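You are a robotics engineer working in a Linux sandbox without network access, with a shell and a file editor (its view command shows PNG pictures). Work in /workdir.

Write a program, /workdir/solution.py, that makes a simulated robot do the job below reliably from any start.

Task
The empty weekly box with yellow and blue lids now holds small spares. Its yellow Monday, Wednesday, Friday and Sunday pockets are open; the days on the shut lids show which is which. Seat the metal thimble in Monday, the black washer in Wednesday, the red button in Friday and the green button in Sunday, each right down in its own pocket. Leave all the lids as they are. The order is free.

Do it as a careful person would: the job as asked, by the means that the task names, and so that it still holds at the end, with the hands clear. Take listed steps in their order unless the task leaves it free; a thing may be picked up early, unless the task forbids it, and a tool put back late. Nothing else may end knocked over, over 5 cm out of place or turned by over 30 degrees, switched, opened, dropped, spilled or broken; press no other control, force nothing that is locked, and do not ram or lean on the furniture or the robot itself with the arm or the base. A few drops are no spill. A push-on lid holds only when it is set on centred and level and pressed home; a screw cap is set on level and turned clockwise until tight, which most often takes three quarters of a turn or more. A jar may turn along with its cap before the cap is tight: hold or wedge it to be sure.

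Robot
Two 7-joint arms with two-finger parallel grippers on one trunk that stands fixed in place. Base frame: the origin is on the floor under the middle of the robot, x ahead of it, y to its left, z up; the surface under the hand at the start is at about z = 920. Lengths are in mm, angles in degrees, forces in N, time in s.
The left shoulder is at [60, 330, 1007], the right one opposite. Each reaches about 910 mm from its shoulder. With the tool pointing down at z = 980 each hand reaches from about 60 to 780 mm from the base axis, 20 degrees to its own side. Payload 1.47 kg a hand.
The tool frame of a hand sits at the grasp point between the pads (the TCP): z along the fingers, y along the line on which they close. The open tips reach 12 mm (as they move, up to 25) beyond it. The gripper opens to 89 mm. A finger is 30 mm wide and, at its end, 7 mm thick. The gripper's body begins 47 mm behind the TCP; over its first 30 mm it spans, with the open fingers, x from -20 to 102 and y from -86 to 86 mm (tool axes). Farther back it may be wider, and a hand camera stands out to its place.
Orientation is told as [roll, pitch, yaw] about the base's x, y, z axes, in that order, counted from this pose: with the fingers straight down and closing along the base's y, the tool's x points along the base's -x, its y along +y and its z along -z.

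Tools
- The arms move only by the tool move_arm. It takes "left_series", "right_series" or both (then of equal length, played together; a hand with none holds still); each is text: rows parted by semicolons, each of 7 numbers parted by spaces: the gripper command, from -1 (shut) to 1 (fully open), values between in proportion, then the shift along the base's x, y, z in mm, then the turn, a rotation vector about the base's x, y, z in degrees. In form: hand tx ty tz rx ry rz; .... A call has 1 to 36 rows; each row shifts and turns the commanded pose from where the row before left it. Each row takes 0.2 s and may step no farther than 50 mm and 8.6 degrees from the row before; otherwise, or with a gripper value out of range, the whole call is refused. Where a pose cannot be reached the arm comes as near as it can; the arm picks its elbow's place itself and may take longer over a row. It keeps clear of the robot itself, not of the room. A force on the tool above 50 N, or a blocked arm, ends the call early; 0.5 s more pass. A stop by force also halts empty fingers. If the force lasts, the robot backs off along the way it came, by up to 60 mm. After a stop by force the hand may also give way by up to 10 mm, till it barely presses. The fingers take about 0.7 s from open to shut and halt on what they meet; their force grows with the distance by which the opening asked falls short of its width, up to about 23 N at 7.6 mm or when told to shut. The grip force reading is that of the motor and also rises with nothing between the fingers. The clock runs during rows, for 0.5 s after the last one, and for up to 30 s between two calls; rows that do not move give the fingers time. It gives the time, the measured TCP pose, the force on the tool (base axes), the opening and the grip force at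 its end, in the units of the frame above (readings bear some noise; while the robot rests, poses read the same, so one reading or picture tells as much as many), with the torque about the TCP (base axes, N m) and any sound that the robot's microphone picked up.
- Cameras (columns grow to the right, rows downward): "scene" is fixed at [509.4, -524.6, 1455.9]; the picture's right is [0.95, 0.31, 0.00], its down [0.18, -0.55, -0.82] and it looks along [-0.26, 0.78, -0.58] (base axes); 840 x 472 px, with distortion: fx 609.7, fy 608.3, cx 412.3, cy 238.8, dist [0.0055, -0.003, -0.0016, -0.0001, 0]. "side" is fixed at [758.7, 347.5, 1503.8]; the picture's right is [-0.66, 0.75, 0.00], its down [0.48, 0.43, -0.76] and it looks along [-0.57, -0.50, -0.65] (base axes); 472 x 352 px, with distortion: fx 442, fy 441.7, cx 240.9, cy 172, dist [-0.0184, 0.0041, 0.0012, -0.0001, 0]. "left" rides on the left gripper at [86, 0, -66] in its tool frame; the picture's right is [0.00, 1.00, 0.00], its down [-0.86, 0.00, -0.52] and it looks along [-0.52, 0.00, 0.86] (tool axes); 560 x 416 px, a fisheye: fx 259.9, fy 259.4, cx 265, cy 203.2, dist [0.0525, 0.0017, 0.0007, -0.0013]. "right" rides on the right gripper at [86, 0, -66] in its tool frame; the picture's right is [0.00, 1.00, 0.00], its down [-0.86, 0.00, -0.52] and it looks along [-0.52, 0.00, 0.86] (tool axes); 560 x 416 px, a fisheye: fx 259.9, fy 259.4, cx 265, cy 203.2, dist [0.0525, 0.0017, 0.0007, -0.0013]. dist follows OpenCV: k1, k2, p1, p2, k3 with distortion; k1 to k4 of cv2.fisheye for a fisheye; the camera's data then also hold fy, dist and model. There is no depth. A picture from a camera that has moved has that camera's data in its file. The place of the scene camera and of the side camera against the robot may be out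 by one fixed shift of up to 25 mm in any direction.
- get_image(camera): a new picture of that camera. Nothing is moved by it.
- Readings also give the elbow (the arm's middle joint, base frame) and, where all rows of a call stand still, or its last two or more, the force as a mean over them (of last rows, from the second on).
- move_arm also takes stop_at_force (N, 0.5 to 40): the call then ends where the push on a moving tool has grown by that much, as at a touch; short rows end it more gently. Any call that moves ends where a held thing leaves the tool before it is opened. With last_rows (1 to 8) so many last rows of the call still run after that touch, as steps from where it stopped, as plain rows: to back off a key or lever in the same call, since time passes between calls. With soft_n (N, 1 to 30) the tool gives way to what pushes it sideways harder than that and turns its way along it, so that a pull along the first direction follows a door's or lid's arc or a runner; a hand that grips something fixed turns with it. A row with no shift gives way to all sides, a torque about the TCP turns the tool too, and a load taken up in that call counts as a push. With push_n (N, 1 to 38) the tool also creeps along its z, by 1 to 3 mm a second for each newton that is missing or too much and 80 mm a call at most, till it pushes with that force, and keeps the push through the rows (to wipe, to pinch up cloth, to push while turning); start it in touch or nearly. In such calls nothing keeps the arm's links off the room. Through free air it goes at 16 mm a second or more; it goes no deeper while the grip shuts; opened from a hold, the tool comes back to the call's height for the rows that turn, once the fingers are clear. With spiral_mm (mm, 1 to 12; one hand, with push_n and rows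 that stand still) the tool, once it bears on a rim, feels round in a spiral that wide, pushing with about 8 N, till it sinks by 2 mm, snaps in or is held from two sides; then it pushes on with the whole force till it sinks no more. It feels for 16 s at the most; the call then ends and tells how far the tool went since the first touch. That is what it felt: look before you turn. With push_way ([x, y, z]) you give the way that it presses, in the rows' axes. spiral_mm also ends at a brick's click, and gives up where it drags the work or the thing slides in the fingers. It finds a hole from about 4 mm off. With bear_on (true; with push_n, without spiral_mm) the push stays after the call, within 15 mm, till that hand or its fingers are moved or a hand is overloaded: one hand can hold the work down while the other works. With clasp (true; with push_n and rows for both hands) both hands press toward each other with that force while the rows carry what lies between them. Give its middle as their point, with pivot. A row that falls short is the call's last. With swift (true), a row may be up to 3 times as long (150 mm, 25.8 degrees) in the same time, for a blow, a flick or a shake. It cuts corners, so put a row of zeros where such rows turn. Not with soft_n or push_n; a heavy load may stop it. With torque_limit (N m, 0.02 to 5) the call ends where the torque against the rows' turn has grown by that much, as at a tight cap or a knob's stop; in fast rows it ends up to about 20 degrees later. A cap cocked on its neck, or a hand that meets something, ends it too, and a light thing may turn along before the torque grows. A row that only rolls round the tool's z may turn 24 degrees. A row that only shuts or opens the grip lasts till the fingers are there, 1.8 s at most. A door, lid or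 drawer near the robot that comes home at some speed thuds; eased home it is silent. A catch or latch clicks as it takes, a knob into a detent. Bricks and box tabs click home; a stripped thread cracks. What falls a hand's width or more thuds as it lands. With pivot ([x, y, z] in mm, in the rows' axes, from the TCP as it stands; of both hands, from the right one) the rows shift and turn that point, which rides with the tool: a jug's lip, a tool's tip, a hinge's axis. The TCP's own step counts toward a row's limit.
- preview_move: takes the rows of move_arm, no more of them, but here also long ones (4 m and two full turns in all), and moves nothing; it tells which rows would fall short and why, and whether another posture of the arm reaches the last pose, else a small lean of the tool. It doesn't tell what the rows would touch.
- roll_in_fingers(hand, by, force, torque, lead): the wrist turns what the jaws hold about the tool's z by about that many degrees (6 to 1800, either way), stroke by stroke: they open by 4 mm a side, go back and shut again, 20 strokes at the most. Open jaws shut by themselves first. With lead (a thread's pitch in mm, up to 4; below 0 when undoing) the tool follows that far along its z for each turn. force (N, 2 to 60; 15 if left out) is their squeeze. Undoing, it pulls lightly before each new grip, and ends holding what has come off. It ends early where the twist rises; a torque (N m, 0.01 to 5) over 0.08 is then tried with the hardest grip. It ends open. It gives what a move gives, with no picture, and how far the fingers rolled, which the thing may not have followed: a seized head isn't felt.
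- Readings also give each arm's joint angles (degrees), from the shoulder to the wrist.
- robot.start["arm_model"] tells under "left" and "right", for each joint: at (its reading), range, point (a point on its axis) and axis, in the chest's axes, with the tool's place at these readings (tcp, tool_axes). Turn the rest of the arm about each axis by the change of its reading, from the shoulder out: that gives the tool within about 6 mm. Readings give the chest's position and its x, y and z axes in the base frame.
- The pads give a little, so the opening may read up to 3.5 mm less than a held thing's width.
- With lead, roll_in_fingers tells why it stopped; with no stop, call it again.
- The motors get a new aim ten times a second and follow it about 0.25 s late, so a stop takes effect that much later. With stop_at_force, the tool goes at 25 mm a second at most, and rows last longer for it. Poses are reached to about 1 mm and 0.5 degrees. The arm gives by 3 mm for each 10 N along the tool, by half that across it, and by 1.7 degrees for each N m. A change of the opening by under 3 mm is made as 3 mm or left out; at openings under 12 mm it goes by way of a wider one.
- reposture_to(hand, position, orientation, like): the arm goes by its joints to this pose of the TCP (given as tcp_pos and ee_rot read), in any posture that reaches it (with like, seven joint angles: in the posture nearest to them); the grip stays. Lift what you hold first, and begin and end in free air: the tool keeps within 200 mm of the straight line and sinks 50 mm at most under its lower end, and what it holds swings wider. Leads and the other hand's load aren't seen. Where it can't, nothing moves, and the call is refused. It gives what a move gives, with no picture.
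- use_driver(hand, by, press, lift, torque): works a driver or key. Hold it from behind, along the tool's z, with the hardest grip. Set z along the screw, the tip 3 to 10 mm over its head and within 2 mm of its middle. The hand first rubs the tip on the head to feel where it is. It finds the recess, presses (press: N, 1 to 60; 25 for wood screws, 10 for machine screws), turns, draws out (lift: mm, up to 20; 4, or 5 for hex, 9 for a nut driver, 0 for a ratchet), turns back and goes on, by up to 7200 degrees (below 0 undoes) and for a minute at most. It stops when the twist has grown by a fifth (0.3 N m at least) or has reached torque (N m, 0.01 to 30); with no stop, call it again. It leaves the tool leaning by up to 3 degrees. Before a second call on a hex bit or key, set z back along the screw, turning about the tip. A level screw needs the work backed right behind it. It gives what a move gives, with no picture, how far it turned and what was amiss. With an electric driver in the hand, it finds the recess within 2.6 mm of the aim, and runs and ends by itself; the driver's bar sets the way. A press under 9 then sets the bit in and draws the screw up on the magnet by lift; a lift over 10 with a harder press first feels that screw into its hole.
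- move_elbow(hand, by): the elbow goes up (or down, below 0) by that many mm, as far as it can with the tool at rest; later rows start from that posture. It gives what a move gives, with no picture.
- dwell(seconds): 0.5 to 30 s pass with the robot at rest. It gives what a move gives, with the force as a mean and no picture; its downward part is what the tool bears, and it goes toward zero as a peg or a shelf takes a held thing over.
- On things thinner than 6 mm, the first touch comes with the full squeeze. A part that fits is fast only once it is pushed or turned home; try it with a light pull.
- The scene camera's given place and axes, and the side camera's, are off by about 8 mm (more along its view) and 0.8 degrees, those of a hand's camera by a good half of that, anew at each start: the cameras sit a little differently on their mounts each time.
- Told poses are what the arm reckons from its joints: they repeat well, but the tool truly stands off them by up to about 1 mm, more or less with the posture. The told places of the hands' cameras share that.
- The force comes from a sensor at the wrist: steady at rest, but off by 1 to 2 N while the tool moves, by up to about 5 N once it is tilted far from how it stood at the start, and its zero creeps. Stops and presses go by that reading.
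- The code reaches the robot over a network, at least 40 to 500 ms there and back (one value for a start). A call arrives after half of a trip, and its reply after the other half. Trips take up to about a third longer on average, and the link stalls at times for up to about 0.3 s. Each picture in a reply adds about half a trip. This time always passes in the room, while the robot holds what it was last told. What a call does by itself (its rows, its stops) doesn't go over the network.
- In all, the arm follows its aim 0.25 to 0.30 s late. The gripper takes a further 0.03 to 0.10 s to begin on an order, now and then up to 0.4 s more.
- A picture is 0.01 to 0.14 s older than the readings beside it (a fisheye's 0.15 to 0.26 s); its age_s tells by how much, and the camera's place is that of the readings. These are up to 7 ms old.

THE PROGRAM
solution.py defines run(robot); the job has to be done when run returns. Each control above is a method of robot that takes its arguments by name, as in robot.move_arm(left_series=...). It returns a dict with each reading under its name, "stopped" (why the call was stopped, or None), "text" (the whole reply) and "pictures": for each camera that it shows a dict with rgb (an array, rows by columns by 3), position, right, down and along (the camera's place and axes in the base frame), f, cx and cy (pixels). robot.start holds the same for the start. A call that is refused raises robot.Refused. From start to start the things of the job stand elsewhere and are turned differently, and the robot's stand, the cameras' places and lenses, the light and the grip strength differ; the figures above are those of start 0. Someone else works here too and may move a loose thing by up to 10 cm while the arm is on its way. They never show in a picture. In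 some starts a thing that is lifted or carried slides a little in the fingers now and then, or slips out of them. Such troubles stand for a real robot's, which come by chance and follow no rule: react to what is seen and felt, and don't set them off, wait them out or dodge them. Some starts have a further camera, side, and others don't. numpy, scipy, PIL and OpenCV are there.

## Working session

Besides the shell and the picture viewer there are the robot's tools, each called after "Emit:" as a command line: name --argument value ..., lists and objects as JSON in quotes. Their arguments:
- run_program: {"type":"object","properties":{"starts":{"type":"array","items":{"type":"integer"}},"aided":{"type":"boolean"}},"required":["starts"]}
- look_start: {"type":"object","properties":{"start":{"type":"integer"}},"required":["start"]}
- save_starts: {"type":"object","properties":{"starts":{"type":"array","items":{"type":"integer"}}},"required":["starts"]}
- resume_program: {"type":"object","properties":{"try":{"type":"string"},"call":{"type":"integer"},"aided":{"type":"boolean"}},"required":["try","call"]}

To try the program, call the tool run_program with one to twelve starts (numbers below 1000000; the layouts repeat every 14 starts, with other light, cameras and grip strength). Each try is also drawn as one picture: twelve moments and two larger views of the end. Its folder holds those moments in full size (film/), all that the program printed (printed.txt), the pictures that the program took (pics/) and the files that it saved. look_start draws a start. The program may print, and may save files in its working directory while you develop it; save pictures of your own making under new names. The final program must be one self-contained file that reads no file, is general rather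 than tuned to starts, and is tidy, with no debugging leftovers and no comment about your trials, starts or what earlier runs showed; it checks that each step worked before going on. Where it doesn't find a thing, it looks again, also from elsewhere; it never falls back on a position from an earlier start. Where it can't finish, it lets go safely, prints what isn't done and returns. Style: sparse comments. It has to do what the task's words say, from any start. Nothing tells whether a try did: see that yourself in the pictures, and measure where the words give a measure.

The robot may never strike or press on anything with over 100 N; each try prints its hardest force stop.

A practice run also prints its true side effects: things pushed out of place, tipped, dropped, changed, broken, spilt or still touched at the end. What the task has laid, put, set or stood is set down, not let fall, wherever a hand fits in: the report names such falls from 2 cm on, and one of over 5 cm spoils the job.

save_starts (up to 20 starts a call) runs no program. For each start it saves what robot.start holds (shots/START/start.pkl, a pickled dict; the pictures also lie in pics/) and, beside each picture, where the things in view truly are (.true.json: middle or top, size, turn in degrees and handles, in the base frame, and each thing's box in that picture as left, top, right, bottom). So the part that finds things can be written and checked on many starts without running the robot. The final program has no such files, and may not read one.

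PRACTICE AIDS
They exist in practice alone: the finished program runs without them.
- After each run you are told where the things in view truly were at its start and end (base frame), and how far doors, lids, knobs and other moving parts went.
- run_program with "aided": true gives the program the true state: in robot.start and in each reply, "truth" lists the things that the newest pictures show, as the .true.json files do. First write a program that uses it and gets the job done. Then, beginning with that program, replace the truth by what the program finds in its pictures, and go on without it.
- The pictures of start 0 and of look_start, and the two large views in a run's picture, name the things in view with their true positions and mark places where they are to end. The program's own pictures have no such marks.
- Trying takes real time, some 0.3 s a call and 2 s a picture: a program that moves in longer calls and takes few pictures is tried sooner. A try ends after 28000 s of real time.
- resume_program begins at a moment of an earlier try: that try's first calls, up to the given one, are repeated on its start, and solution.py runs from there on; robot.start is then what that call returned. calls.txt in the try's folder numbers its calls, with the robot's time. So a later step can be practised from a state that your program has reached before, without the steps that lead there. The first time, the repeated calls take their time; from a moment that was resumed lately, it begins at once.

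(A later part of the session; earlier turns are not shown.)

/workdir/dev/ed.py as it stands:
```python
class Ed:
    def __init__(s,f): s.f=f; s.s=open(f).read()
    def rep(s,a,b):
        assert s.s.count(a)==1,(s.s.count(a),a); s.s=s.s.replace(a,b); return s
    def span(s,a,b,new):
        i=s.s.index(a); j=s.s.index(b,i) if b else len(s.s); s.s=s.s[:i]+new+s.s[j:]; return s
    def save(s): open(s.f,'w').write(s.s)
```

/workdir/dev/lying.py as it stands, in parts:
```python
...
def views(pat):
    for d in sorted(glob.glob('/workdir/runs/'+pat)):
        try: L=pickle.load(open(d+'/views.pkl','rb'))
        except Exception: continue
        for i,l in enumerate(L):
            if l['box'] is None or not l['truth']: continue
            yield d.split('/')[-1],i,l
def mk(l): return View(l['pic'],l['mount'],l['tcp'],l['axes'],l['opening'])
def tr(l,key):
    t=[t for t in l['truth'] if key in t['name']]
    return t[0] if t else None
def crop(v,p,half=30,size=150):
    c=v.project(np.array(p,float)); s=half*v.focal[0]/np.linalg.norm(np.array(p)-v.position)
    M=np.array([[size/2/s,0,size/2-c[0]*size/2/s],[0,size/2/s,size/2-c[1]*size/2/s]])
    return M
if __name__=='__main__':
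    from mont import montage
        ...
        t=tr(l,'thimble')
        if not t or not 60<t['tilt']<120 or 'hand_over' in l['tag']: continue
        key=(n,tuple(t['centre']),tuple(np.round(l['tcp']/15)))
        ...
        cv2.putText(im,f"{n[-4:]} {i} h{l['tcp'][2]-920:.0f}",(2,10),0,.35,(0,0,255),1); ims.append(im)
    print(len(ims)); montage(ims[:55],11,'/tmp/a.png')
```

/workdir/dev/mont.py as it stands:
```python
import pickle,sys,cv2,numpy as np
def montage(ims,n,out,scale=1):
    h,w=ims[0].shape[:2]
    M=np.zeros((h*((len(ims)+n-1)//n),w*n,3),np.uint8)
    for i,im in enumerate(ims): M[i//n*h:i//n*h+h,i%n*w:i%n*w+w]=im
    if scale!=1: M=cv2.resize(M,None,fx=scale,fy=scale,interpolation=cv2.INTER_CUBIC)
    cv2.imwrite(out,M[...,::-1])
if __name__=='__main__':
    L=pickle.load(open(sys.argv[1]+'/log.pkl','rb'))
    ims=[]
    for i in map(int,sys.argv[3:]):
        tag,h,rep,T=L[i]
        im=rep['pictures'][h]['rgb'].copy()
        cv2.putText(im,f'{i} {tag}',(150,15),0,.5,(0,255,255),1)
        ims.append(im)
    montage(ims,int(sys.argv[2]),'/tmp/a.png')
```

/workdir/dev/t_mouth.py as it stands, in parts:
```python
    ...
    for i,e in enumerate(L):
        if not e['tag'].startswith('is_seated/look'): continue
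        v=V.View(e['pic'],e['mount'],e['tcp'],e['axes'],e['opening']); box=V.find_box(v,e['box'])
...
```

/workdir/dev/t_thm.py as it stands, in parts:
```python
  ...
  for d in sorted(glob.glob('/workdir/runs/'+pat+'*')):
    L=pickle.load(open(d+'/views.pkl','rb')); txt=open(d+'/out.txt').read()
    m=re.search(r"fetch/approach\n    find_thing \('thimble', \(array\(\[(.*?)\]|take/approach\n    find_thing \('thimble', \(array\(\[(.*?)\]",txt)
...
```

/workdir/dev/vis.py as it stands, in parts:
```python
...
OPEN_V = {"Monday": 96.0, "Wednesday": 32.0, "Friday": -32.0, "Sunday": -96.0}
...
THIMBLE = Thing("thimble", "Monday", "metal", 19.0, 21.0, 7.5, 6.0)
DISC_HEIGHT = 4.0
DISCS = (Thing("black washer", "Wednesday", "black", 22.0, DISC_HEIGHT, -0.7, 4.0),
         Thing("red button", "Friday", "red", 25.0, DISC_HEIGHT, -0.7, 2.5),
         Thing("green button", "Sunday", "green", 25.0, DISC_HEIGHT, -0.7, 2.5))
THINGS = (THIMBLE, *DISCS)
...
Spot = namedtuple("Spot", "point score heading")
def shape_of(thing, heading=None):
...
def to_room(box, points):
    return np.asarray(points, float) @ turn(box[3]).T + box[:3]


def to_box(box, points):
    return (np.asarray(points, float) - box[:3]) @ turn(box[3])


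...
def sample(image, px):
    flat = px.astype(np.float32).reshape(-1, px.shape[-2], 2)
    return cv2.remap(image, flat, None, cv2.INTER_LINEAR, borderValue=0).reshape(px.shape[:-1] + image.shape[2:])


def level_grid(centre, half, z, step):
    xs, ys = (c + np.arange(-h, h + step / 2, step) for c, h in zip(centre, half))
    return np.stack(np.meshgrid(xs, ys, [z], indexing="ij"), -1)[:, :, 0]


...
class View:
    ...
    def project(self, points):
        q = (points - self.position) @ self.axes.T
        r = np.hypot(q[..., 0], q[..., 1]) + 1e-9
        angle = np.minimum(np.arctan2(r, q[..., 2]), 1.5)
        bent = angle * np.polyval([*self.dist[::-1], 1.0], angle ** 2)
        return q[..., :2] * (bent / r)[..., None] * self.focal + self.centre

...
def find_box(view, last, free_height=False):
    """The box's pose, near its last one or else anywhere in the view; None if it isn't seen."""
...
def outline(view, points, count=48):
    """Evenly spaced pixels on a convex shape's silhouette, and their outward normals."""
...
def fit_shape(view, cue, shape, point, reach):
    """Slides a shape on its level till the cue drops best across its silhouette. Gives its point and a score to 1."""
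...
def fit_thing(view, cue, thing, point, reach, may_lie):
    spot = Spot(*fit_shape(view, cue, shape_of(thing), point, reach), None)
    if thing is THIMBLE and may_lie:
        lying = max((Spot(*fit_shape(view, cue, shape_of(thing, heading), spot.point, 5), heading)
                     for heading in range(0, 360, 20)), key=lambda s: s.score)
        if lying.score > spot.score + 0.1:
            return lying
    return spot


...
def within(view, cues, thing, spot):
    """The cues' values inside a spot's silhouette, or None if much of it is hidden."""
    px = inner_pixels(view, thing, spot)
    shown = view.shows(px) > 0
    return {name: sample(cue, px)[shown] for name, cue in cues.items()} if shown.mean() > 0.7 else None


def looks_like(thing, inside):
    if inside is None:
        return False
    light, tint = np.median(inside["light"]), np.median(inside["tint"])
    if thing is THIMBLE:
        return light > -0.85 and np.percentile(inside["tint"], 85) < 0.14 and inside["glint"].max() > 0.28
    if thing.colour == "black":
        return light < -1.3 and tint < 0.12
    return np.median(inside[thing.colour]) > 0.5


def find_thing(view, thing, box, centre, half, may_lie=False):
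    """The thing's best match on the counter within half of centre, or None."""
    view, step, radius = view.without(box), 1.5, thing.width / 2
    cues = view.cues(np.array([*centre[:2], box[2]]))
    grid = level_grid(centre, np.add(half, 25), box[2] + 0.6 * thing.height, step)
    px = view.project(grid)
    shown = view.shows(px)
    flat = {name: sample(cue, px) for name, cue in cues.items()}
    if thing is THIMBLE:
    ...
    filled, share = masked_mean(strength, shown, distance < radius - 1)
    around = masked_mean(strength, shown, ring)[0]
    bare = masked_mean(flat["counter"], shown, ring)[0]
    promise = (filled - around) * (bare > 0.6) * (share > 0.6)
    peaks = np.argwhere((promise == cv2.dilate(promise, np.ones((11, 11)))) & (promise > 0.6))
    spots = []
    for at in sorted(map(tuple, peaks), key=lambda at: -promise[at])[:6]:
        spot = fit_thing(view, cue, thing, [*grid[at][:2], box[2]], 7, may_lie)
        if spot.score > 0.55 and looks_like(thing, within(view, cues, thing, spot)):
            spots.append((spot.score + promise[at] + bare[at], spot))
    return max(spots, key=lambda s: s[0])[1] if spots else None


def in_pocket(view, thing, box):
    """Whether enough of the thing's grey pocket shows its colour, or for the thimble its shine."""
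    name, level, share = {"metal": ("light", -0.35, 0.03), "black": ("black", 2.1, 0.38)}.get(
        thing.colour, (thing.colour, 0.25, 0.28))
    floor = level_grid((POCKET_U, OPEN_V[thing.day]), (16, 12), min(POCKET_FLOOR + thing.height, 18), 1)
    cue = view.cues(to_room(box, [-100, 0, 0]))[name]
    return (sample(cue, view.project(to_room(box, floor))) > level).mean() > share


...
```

```bash
cd /workdir/dev && cat > t_lie.py <<'E'
import sys
from lying import *
from mont import montage
from multiprocessing import Pool
import vis
def cases():
    out=[];seen=set()
    for pat in ('017*','022*','02[3-9]*','03*'):
      for n,i,l in views(pat):
        t=tr(l,'thimble')
        if not t or not 60<t['tilt']<120 or 'hand_over' in l['tag'] or t['centre'][2]>928.6: continue
        key=(n,tuple(np.round(np.array(t['centre'])/3)),tuple(np.round(l['tcp']/25)),round(l['axes'][0,0],1))
        if key in seen or np.linalg.norm(l['tcp'][:2]-t['centre'][:2])>130 or l['opening']<30: continue
        if l['tcp'][2]<1060 and np.linalg.norm(l['tcp'][:2]-t['centre'][:2])>20: continue
        seen.add(key); out.append((n,i,l,t))
    return out
def one(c):
    n,i,l,t=c; v=mk(l); h=l['tcp'][2]-920; p=np.array([*t['centre'][:2],l['box'][2]])
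    half=(20,20) if h<70 else (130,130) if h<130 else (190,400)
    cen=p if h<130 else to_room(l['box'],[-100,0,0])
    s=find_thing(v,THIMBLE,l['box'],cen,half,may_lie=True)
    M=crop(v,t['centre'],26,120); im=cv2.warpAffine(l['pic']['rgb'],M,(120,120),flags=cv2.INTER_CUBIC)
    e=None
    if s is not None:
        px,_=outline(v,s.point+shape_of(THIMBLE,s.heading)); e=np.linalg.norm((s.point-p)[:2])
        for q in px[::2]@M[:,:2].T+M[:,2]: cv2.circle(im,tuple(int(x) for x in q),0,(0,255,0) if s.heading is not None else (255,0,255),1)
    cv2.putText(im,f"{n[-4:]} {i} h{h:.0f}",(2,10),0,.35,(0,0,255),1)
    if s is not None: cv2.putText(im,f"e{e:.1f} s{s.score:.2f}",(2,116),0,.35,(0,0,255),1)
    return (55 if h<70 else 100 if h<130 else 180),e,s and s.heading,im
if __name__=='__main__':
    C=cases()
    with Pool(8) as P: R=P.map(one,C)
    for h in (180,100,55):
        r=[x for x in R if x[0]==h]; e=np.array([x[1] for x in r if x[1] is not None])
        print(h,len(r),'found',len(e),'as lying',sum(x[2] is not None for x in r),'err',np.percentile(e,[50,75,90,100]).round(1),'>4:',(e>4).sum())
    hs=[int(a) for a in sys.argv[1:]] or (100,55)
    montage([x[3] for h in hs for x in R if x[0]==h][:84],14,'/tmp/a.png')
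E
time python3 t_lie.py
```

```text
180 33 found 17 as lying 13 err [  2.8   6.   57.  153. ] >4: 6
100 59 found 32 as lying 21 err [2.7 3.1 4.8 6.5] >4: 5
55 29 found 23 as lying 16 err [2.3 3.3 3.6 3.8] >4: 0
real	0m5.834s
user	0m9.854s
sys	0m0.924s
```

View /tmp/a.png

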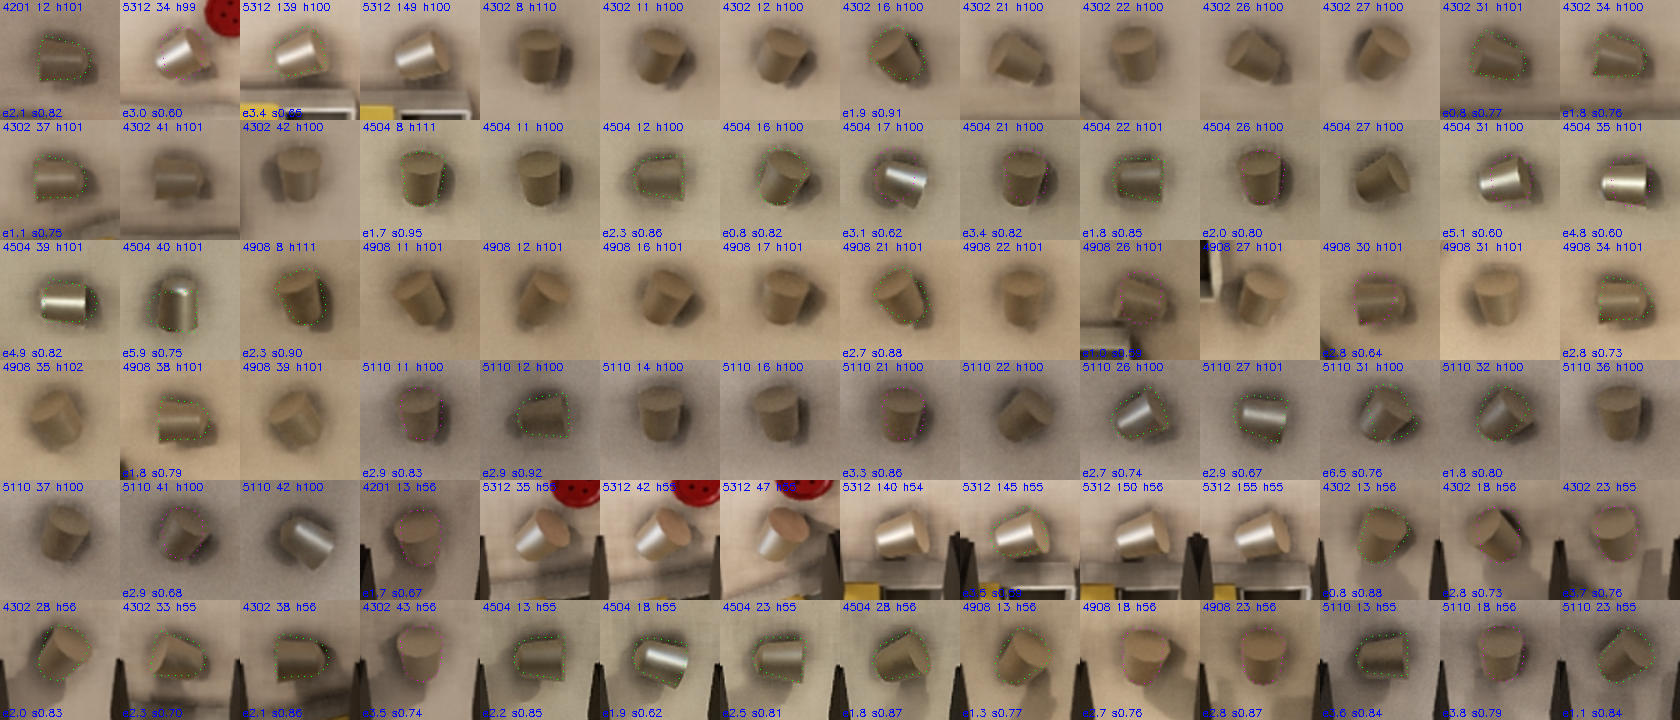

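```bash
cd /workdir/dev && cat > t_cand.py <<'E'
from lying import *
import t_lie, vis, pickle
from multiprocessing import Pool
def allviews():
    out=[]
    for pat in ('017*','021*','022*'):
      seen=set()
      for n,i,l in views(pat):
        t=tr(l,'thimble')
        if 'hand_over' in l['tag'] or l['opening']<30: continue
        key=(n,t and tuple(np.round(np.array(t['centre'])/3)),tuple(np.round(l['tcp']/25)),round(l['axes'][0,0],1))
        if key in seen: continue
        seen.add(key); out.append((n,i,l,t))
    return out
def one(c):
    n,i,l,t=c; v=mk(l); h=l['tcp'][2]-920; rec=[]
    def ft(view,cue,thing,point,reach,may_lie):
        up=Spot(*fit_shape(view,cue,shape_of(thing),point,reach),None)
        ly=max((Spot(*fit_shape(view,cue,shape_of(thing,hd),up.point,5),hd) for hd in range(0,360,20)),key=lambda s:s.score)
        cues=view.cues(np.array([*cen[:2],l['box'][2]]))
        b=max(up,ly,key=lambda s:s.score); ins=within(view,cues,thing,b)
        if ins is not None:
            err=lambda s: np.linalg.norm(s.point[:2]-t['centre'][:2]) if t else 999
            rec.append(dict(n=n,i=i,h=h,tilt=t and t['tilt'],z=t and t['centre'][2],su=up.score,sl=ly.score,eu=err(up),el=err(ly),p=b.point,u=to_box(l['box'],b.point)[0],light=np.median(ins['light']),t50=np.median(ins['tint']),t85=np.percentile(ins['tint'],85),gl=ins['glint'].max(),w=np.median(ins['warmth'])))
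        return Spot(up.point,0,None)
    vis.fit_thing=ft
    cen=l['tcp'] if h<130 else to_room(l['box'],[-100,0,0])
    vis.find_thing(v,THIMBLE,l['box'],cen,(20,20) if h<70 else (130,130) if h<130 else (190,400),True)
    return rec
if __name__=='__main__':
    C=allviews()
    with Pool(8) as P: R=sum(P.map(one,C),[])
    pickle.dump(R,open('/tmp/cand.pkl','wb')); print(len(C),len(R))
E
time python3 t_cand.py; python3 - <<'E'
import pickle,numpy as np
np.set_printoptions(precision=2,suppress=True,linewidth=200)
R=[r for r in pickle.load(open('/tmp/cand.pkl','rb')) if r['u']<105]
ly=[r for r in R if r['el']<9 and 60<r['tilt']<120]; up=[r for r in R if r['eu']<9 and r['tilt']<20]; no=[r for r in R if min(r['eu'],r['el'])>20]
for nm,S in (('lying',ly),('up',up),('no',no)):
    print(nm,len(S))
    for k in ('su','sl','light','t50','t85','gl','w')+(('eu','el') if nm!='no' else ()):
        print('  ',k,np.percentile([r[k] for r in S],[0,5,25,50,75,95,100]))
    print('   sl-su',np.percentile([r['sl']-r['su'] for r in S],[0,5,25,50,75,95,100]))
F=[r for r in no if max(r['su'],r['sl'])>0.5 and r['light']>-0.85 and r['t85']<0.14]
print(len(F))
for r in sorted(F,key=lambda r:-max(r['su'],r['sl']))[:22]: print(r['n'],r['i'],int(r['h']),r['p'].round(),np.array([r[k] for k in ('su','sl','light','t50','t85','gl','w')]))
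E
```

```text
493 647
lying 168
   su [0.45 0.49 0.59 0.68 0.77 0.86 0.94]
   sl [0.51 0.63 0.75 0.83 0.89 0.93 0.97]
   light [-0.87 -0.8  -0.66 -0.55 -0.45 -0.18 -0.13]
   t50 [0.02 0.03 0.05 0.06 0.08 0.09 0.1 ]
   t85 [0.05 0.06 0.07 0.09 0.1  0.11 0.12]
   gl [0.03 0.12 0.25 0.34 0.57 0.94 1.17]
   w [-0.03  0.03  0.12  0.16  0.22  0.24  0.26]
   eu [ 0.27  1.03  2.33  3.15  3.91  6.64 10.44]
   el [0.07 0.45 1.44 2.32 3.49 6.21 8.84]
   sl-su [-0.06  0.01  0.08  0.12  0.19  0.25  0.31]
up 181
   su [0.51 0.62 0.72 0.78 0.88 0.94 0.97]
   sl [0.62 0.67 0.74 0.79 0.85 0.92 0.96]
   light [-0.73 -0.54 -0.46 -0.42 -0.38 -0.28 -0.21]
   t50 [0.02 0.03 0.04 0.05 0.06 0.08 0.08]
   t85 [0.06 0.06 0.07 0.08 0.08 0.09 0.11]
   gl [0.23 0.59 0.69 0.74 0.79 0.86 0.95]
   w [0.02 0.05 0.09 0.13 0.16 0.2  0.22]
   eu [0.05 0.3  0.78 1.32 2.   2.76 7.27]
   el [0.17 0.48 1.68 2.38 3.07 3.98 5.89]
   sl-su [-0.16 -0.07 -0.03 -0.01  0.03  0.09  0.31]
no 274
   su [0.11 0.32 0.4  0.46 0.54 0.67 0.91]
   sl [0.33 0.42 0.52 0.6  0.66 0.84 0.98]
   light [-1.71 -1.17 -0.86 -0.62 -0.5  -0.14  0.07]
   t50 [0.01 0.03 0.04 0.06 0.08 0.16 0.57]
   t85 [0.02 0.04 0.05 0.07 0.15 0.33 0.61]
   gl [0.01 0.02 0.07 0.23 0.44 0.82 1.54]
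   w [0.03 0.06 0.1  0.13 0.19 0.4  1.19]
   sl-su [-0.11  0.01  0.06  0.11  0.17  0.27  0.58]
108
017_start4908 26 180 [ 286. -369.  921.] [ 0.79  0.85 -0.12  0.06  0.06  0.21  0.14]
017_start4605 40 180 [ 390. -427.  920.] [ 0.83  0.83 -0.12  0.06  0.07  0.25  0.14]
017_start5312 109 179 [ 335. -367.  920.] [ 0.78  0.82 -0.11  0.05  0.06  0.24  0.13]
017_start4807 31 179 [ 337. -421.  920.] [0.82 0.82 0.07 0.03 0.05 0.2  0.08]
017_start5312 20 180 [615.  32. 920.] [ 0.55  0.82 -0.42  0.05  0.09  0.4   0.12]
017_start4201 45 180 [ 285. -318.  921.] [ 0.75  0.79 -0.1   0.06  0.07  0.2   0.14]
017_start5312 68 179 [ 336. -370.  920.] [ 0.76  0.76 -0.16  0.04  0.06  0.51  0.11]
017_start5312 179 179 [ 338. -370.  920.] [ 0.7   0.72 -0.14  0.04  0.05  0.47  0.1 ]
017_start5312 21 99 [575. 122. 920.] [ 0.64  0.72 -0.39  0.05  0.05  0.21  0.12]
021_start4908 15 181 [553.  99. 921.] [ 0.54  0.71 -0.79  0.05  0.06  0.35  0.11]
017_start5312 169 100 [608.  44. 920.] [ 0.49  0.7  -0.82  0.05  0.06  0.7   0.11]
017_start4908 28 180 [553.  79. 921.] [ 0.58  0.7  -0.75  0.06  0.08  0.2   0.14]
017_start4908 87 100 [528. 125. 921.] [ 0.63  0.7  -0.36  0.04  0.05  0.09  0.1 ]
022_start4908 25 180 [558.  74. 921.] [ 0.56  0.69 -0.83  0.05  0.06  0.43  0.12]
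017_start5312 111 179 [601.  77. 920.] [ 0.58  0.68 -0.81  0.06  0.08  0.24  0.14]
017_start5312 80 179 [603. 100. 920.] [ 0.56  0.68 -0.53  0.05  0.09  0.32  0.12]
017_start4807 81 100 [577.  76. 920.] [ 0.49  0.66 -0.59  0.05  0.06  0.04  0.13]
017_start5312 10 100 [573. 126. 920.] [ 0.56  0.66 -0.56  0.07  0.08  0.01  0.18]
017_start5312 18 100 [566. 122. 920.] [ 0.58  0.66 -0.58  0.07  0.08  0.02  0.18]
017_start4908 51 100 [556.  80. 921.] [ 0.46  0.65 -0.77  0.04  0.05  0.54  0.09]
017_start5312 117 100 [613.  33. 920.] [ 0.61  0.65 -0.62  0.02  0.03  0.77  0.05]
022_start4908 33 180 [559.  78. 921.] [ 0.52  0.65 -0.79  0.05  0.06  0.39  0.12]
real	0m30.822s
user	0m53.407s
sys	0m3.358s
```

```bash
cd /workdir/dev && python3 - <<'E'
from ed import Ed
e=Ed('vis.py')
e.rep("        if lying.score > spot.score + 0.1:\n","        if lying.score > spot.score + 0.05:\n")
e.span("def looks_like(","def find_thing",'''def looks_like(thing, spot, inside):
    if inside is None:
        return False
    light, tint = np.median(inside["light"]), np.median(inside["tint"])
    if thing is THIMBLE:
        # Only its dome is sure to glint; on its side it has to be told by its outline.
        distinct = inside["glint"].max() > 0.28 or (spot.heading is not None and spot.score > 0.7)
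        return distinct and light > -0.9 and np.percentile(inside["tint"], 85) < 0.14
    if thing.colour == "black":
        return light < -1.3 and tint < 0.12
    return np.median(inside[thing.colour]) > 0.5


''')
e.rep("looks_like(thing, within(","looks_like(thing, spot, within(")
e.save()
E
python3 t_lie.py; cat > t_pk4.py <<'E'
from lying import *
from mont import montage
np.set_printoptions(precision=2,suppress=True,linewidth=200)
ims=[];seen=set();rows=[]
import itertools
def V():
    for d in sorted(glob.glob('/workdir/runs/01[3-7]*')+glob.glob('/workdir/runs/02[3-9]*')):
        try: L=pickle.load(open(d+'/views.pkl','rb'))
        except Exception: continue
        st=[x for x in open(d+'/out.txt') if 'in_pocket' in x]; k=0
        for i,l in enumerate(L):
            if l['tag']=='is_seated/look' and abs(to_box(l['box'],l['tcp'])[1]-96)<6: yield d.split('/')[-1],i,l
for n,i,l in V():
    v=mk(l); box=find_box(v,l['box']); box=l['box'] if box is None else box
    t=l['truth'] and tr(l,'thimble'); 
    st='?' if not t else 'empty' if to_box(box,t['centre'])[0]<-42 else 'tilt%d'%t['tilt']
    key=(n,st,round(to_box(box,l['tcp'])[0]/20))
    if key in seen: continue
    seen.add(key)
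    c=v.cues(to_room(box,[-100,0,0])); px=v.project(to_room(box,level_grid((-21,96),(14,11),15,1)))
    li,wa=sample(c['light'],px),sample(c['warmth'],px)
    rows.append((st,in_pocket(v,THIMBLE,box),n[-5:],i,np.percentile(li,[10,50,75,90,97]),np.percentile(wa,[10,50,75,90])))
    if st!='?' :
        im=cv2.warpAffine(l['pic']['rgb'],crop(v,to_room(box,[-21,96,10]),30,120),(120,120),flags=cv2.INTER_CUBIC); cv2.putText(im,f"{n[-4:]} {i} {st}",(2,10),0,.35,(0,0,255),1); ims.append(im)
for k,g in itertools.groupby(sorted(rows,key=lambda r:r[:2]),key=lambda r:r[:2]):
    g=list(g); print(k,len(g)); 
    for f in (np.min,np.max): print('    ',f([r[4] for r in g],0),f([r[5] for r in g],0))
montage(ims[:42],14,'/tmp/b.png')
E
python3 t_pk4.py
```

```text
180 33 found 32 as lying 30 err [  2.1   3.5   6.  153. ] >4: 8
100 59 found 57 as lying 55 err [2.1 3.  4.1 6.5] >4: 7
55 29 found 24 as lying 18 err [2.4 3.3 3.6 3.8] >4: 0
('?', np.False_) 4
     [-1.81 -0.82 -0.71 -0.67 -0.64] [0.02 0.05 0.2  0.31]
     [-1.63 -0.79 -0.66 -0.62 -0.6 ] [0.07 0.1  0.28 0.4 ]
('?', np.True_) 28
     [-2.56 -1.52 -0.86 -0.47 -0.07] [-0.03  0.11  0.21  0.32]
     [-1.79 -0.86 -0.66 -0.25  0.13] [0.07 0.21 0.39 0.49]
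('empty', np.False_) 10
     [-1.86 -1.02 -0.88 -0.83 -0.78] [-0.03 -0.    0.18  0.29]
     [-1.68 -0.78 -0.62 -0.59 -0.54] [0.04 0.08 0.31 0.4 ]
('tilt0', np.True_) 2
     [-2.31 -1.2  -0.81 -0.37  0.03] [0.01 0.13 0.31 0.4 ]
     [-2.12 -0.96 -0.75 -0.3   0.1 ] [0.02 0.16 0.31 0.4 ]
('tilt177', np.False_) 2
     [-2.21 -1.15 -0.78 -0.74 -0.67] [-0.    0.23  0.45  0.49]
     [-2.17 -1.06 -0.68 -0.66 -0.64] [0.03 0.25 0.63 0.71]
('tilt97', np.False_) 2
     [-2.01 -1.08 -0.76 -0.71 -0.64] [0.02 0.21 0.33 0.44]
     [-1.93 -1.07 -0.75 -0.68 -0.63] [0.05 0.23 0.37 0.48]
```

View /tmp/b.png

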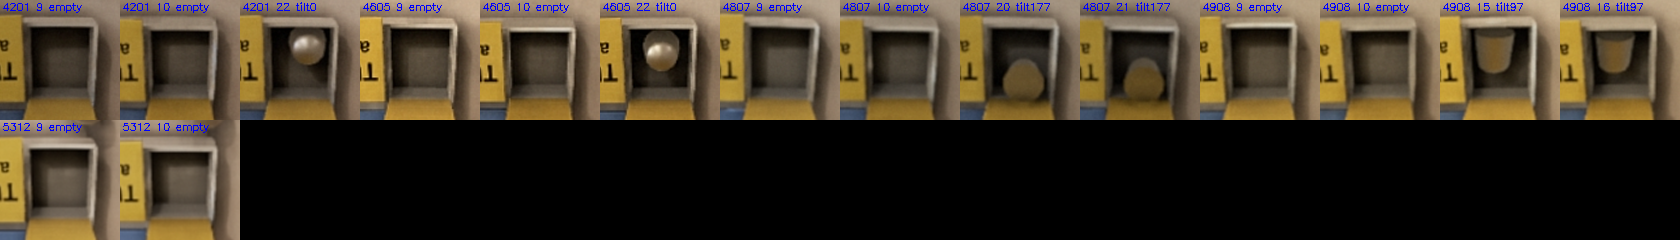

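```bash
cd /workdir/dev && cat > t_lean.py <<'E'
from lying import *
from mont import montage
import itertools
np.set_printoptions(precision=2,suppress=True,linewidth=200)
KEY={'black washer':'washer','red button':'red','green button':'green'}
def V(pats):
    for d in sorted(sum((glob.glob('/workdir/runs/'+p) for p in pats),[])):
        try: L=pickle.load(open(d+'/views.pkl','rb'))
        except Exception: continue
        for i,l in enumerate(L):
            if l['tag'].endswith('/look') and l['tag'].split('/')[0] in ('is_seated','check'):
                u,v,_=to_box(l['box'],l['tcp'])
                for th in DISCS:
                    if abs(v-OPEN_V[th.day])<6: yield d.split('/')[-1],i,l,th,u
def state(box,l,th):
    t=l['truth'] and tr(l,KEY[th.name])
    if not t: return '?',None
    u,v,h=to_box(box,t['centre']); tilt=min(t['tilt'],180-t['tilt'])
    return ('counter' if h<3 and u<-45 or abs(v-OPEN_V[th.day])>30 else 'flat' if tilt<10 and h<7 else 'top' if h>17 else 'out' if u<-43 else 'in'),(u,v,h,tilt)
if __name__=='__main__':
  ims=[];seen=set()
  for n,i,l,th,u in V(['017*','015_start4807']):
    v=mk(l); box=find_box(v,l['box']); box=l['box'] if box is None else box
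    st,_=state(box,l,th); key=(n,th.name,st,round(u/20))
    if key in seen or (st=='?' and th.name!='black washer'): continue
    seen.add(key)
    c=v.cues(to_room(box,[-100,0,0]))[th.colour]; g=level_grid((-35,OPEN_V[th.day]),(30,30),20,0.5); px=v.project(to_room(box,g))
    im=sample(l['pic']['rgb'],px).copy(); m=sample(c,px)>(2.1 if th.colour=='black' else .25)
    im2=im.copy(); im2[m]=(0,255,255)
    if th.colour=='black': im2[~m&(sample(c,px)>1.8)]=(255,0,255)
    im=np.vstack([im,im2]); cv2.putText(im,f"{n[-4:]} {i} {st}",(2,10),0,.35,(0,0,255),1)
    if m.any(): cv2.putText(im,f"u{g[m][:,0].mean():.0f} a{m.sum()/4:.0f}",(2,135),0,.4,(0,0,255),1)
    ims.append((st,im))
  ims=[im for st,im in sorted(ims,key=lambda x:x[0])]; print(len(ims)); montage(ims[:42],14,'/tmp/b.png')
E
python3 t_lean.py
```

```text
35
```

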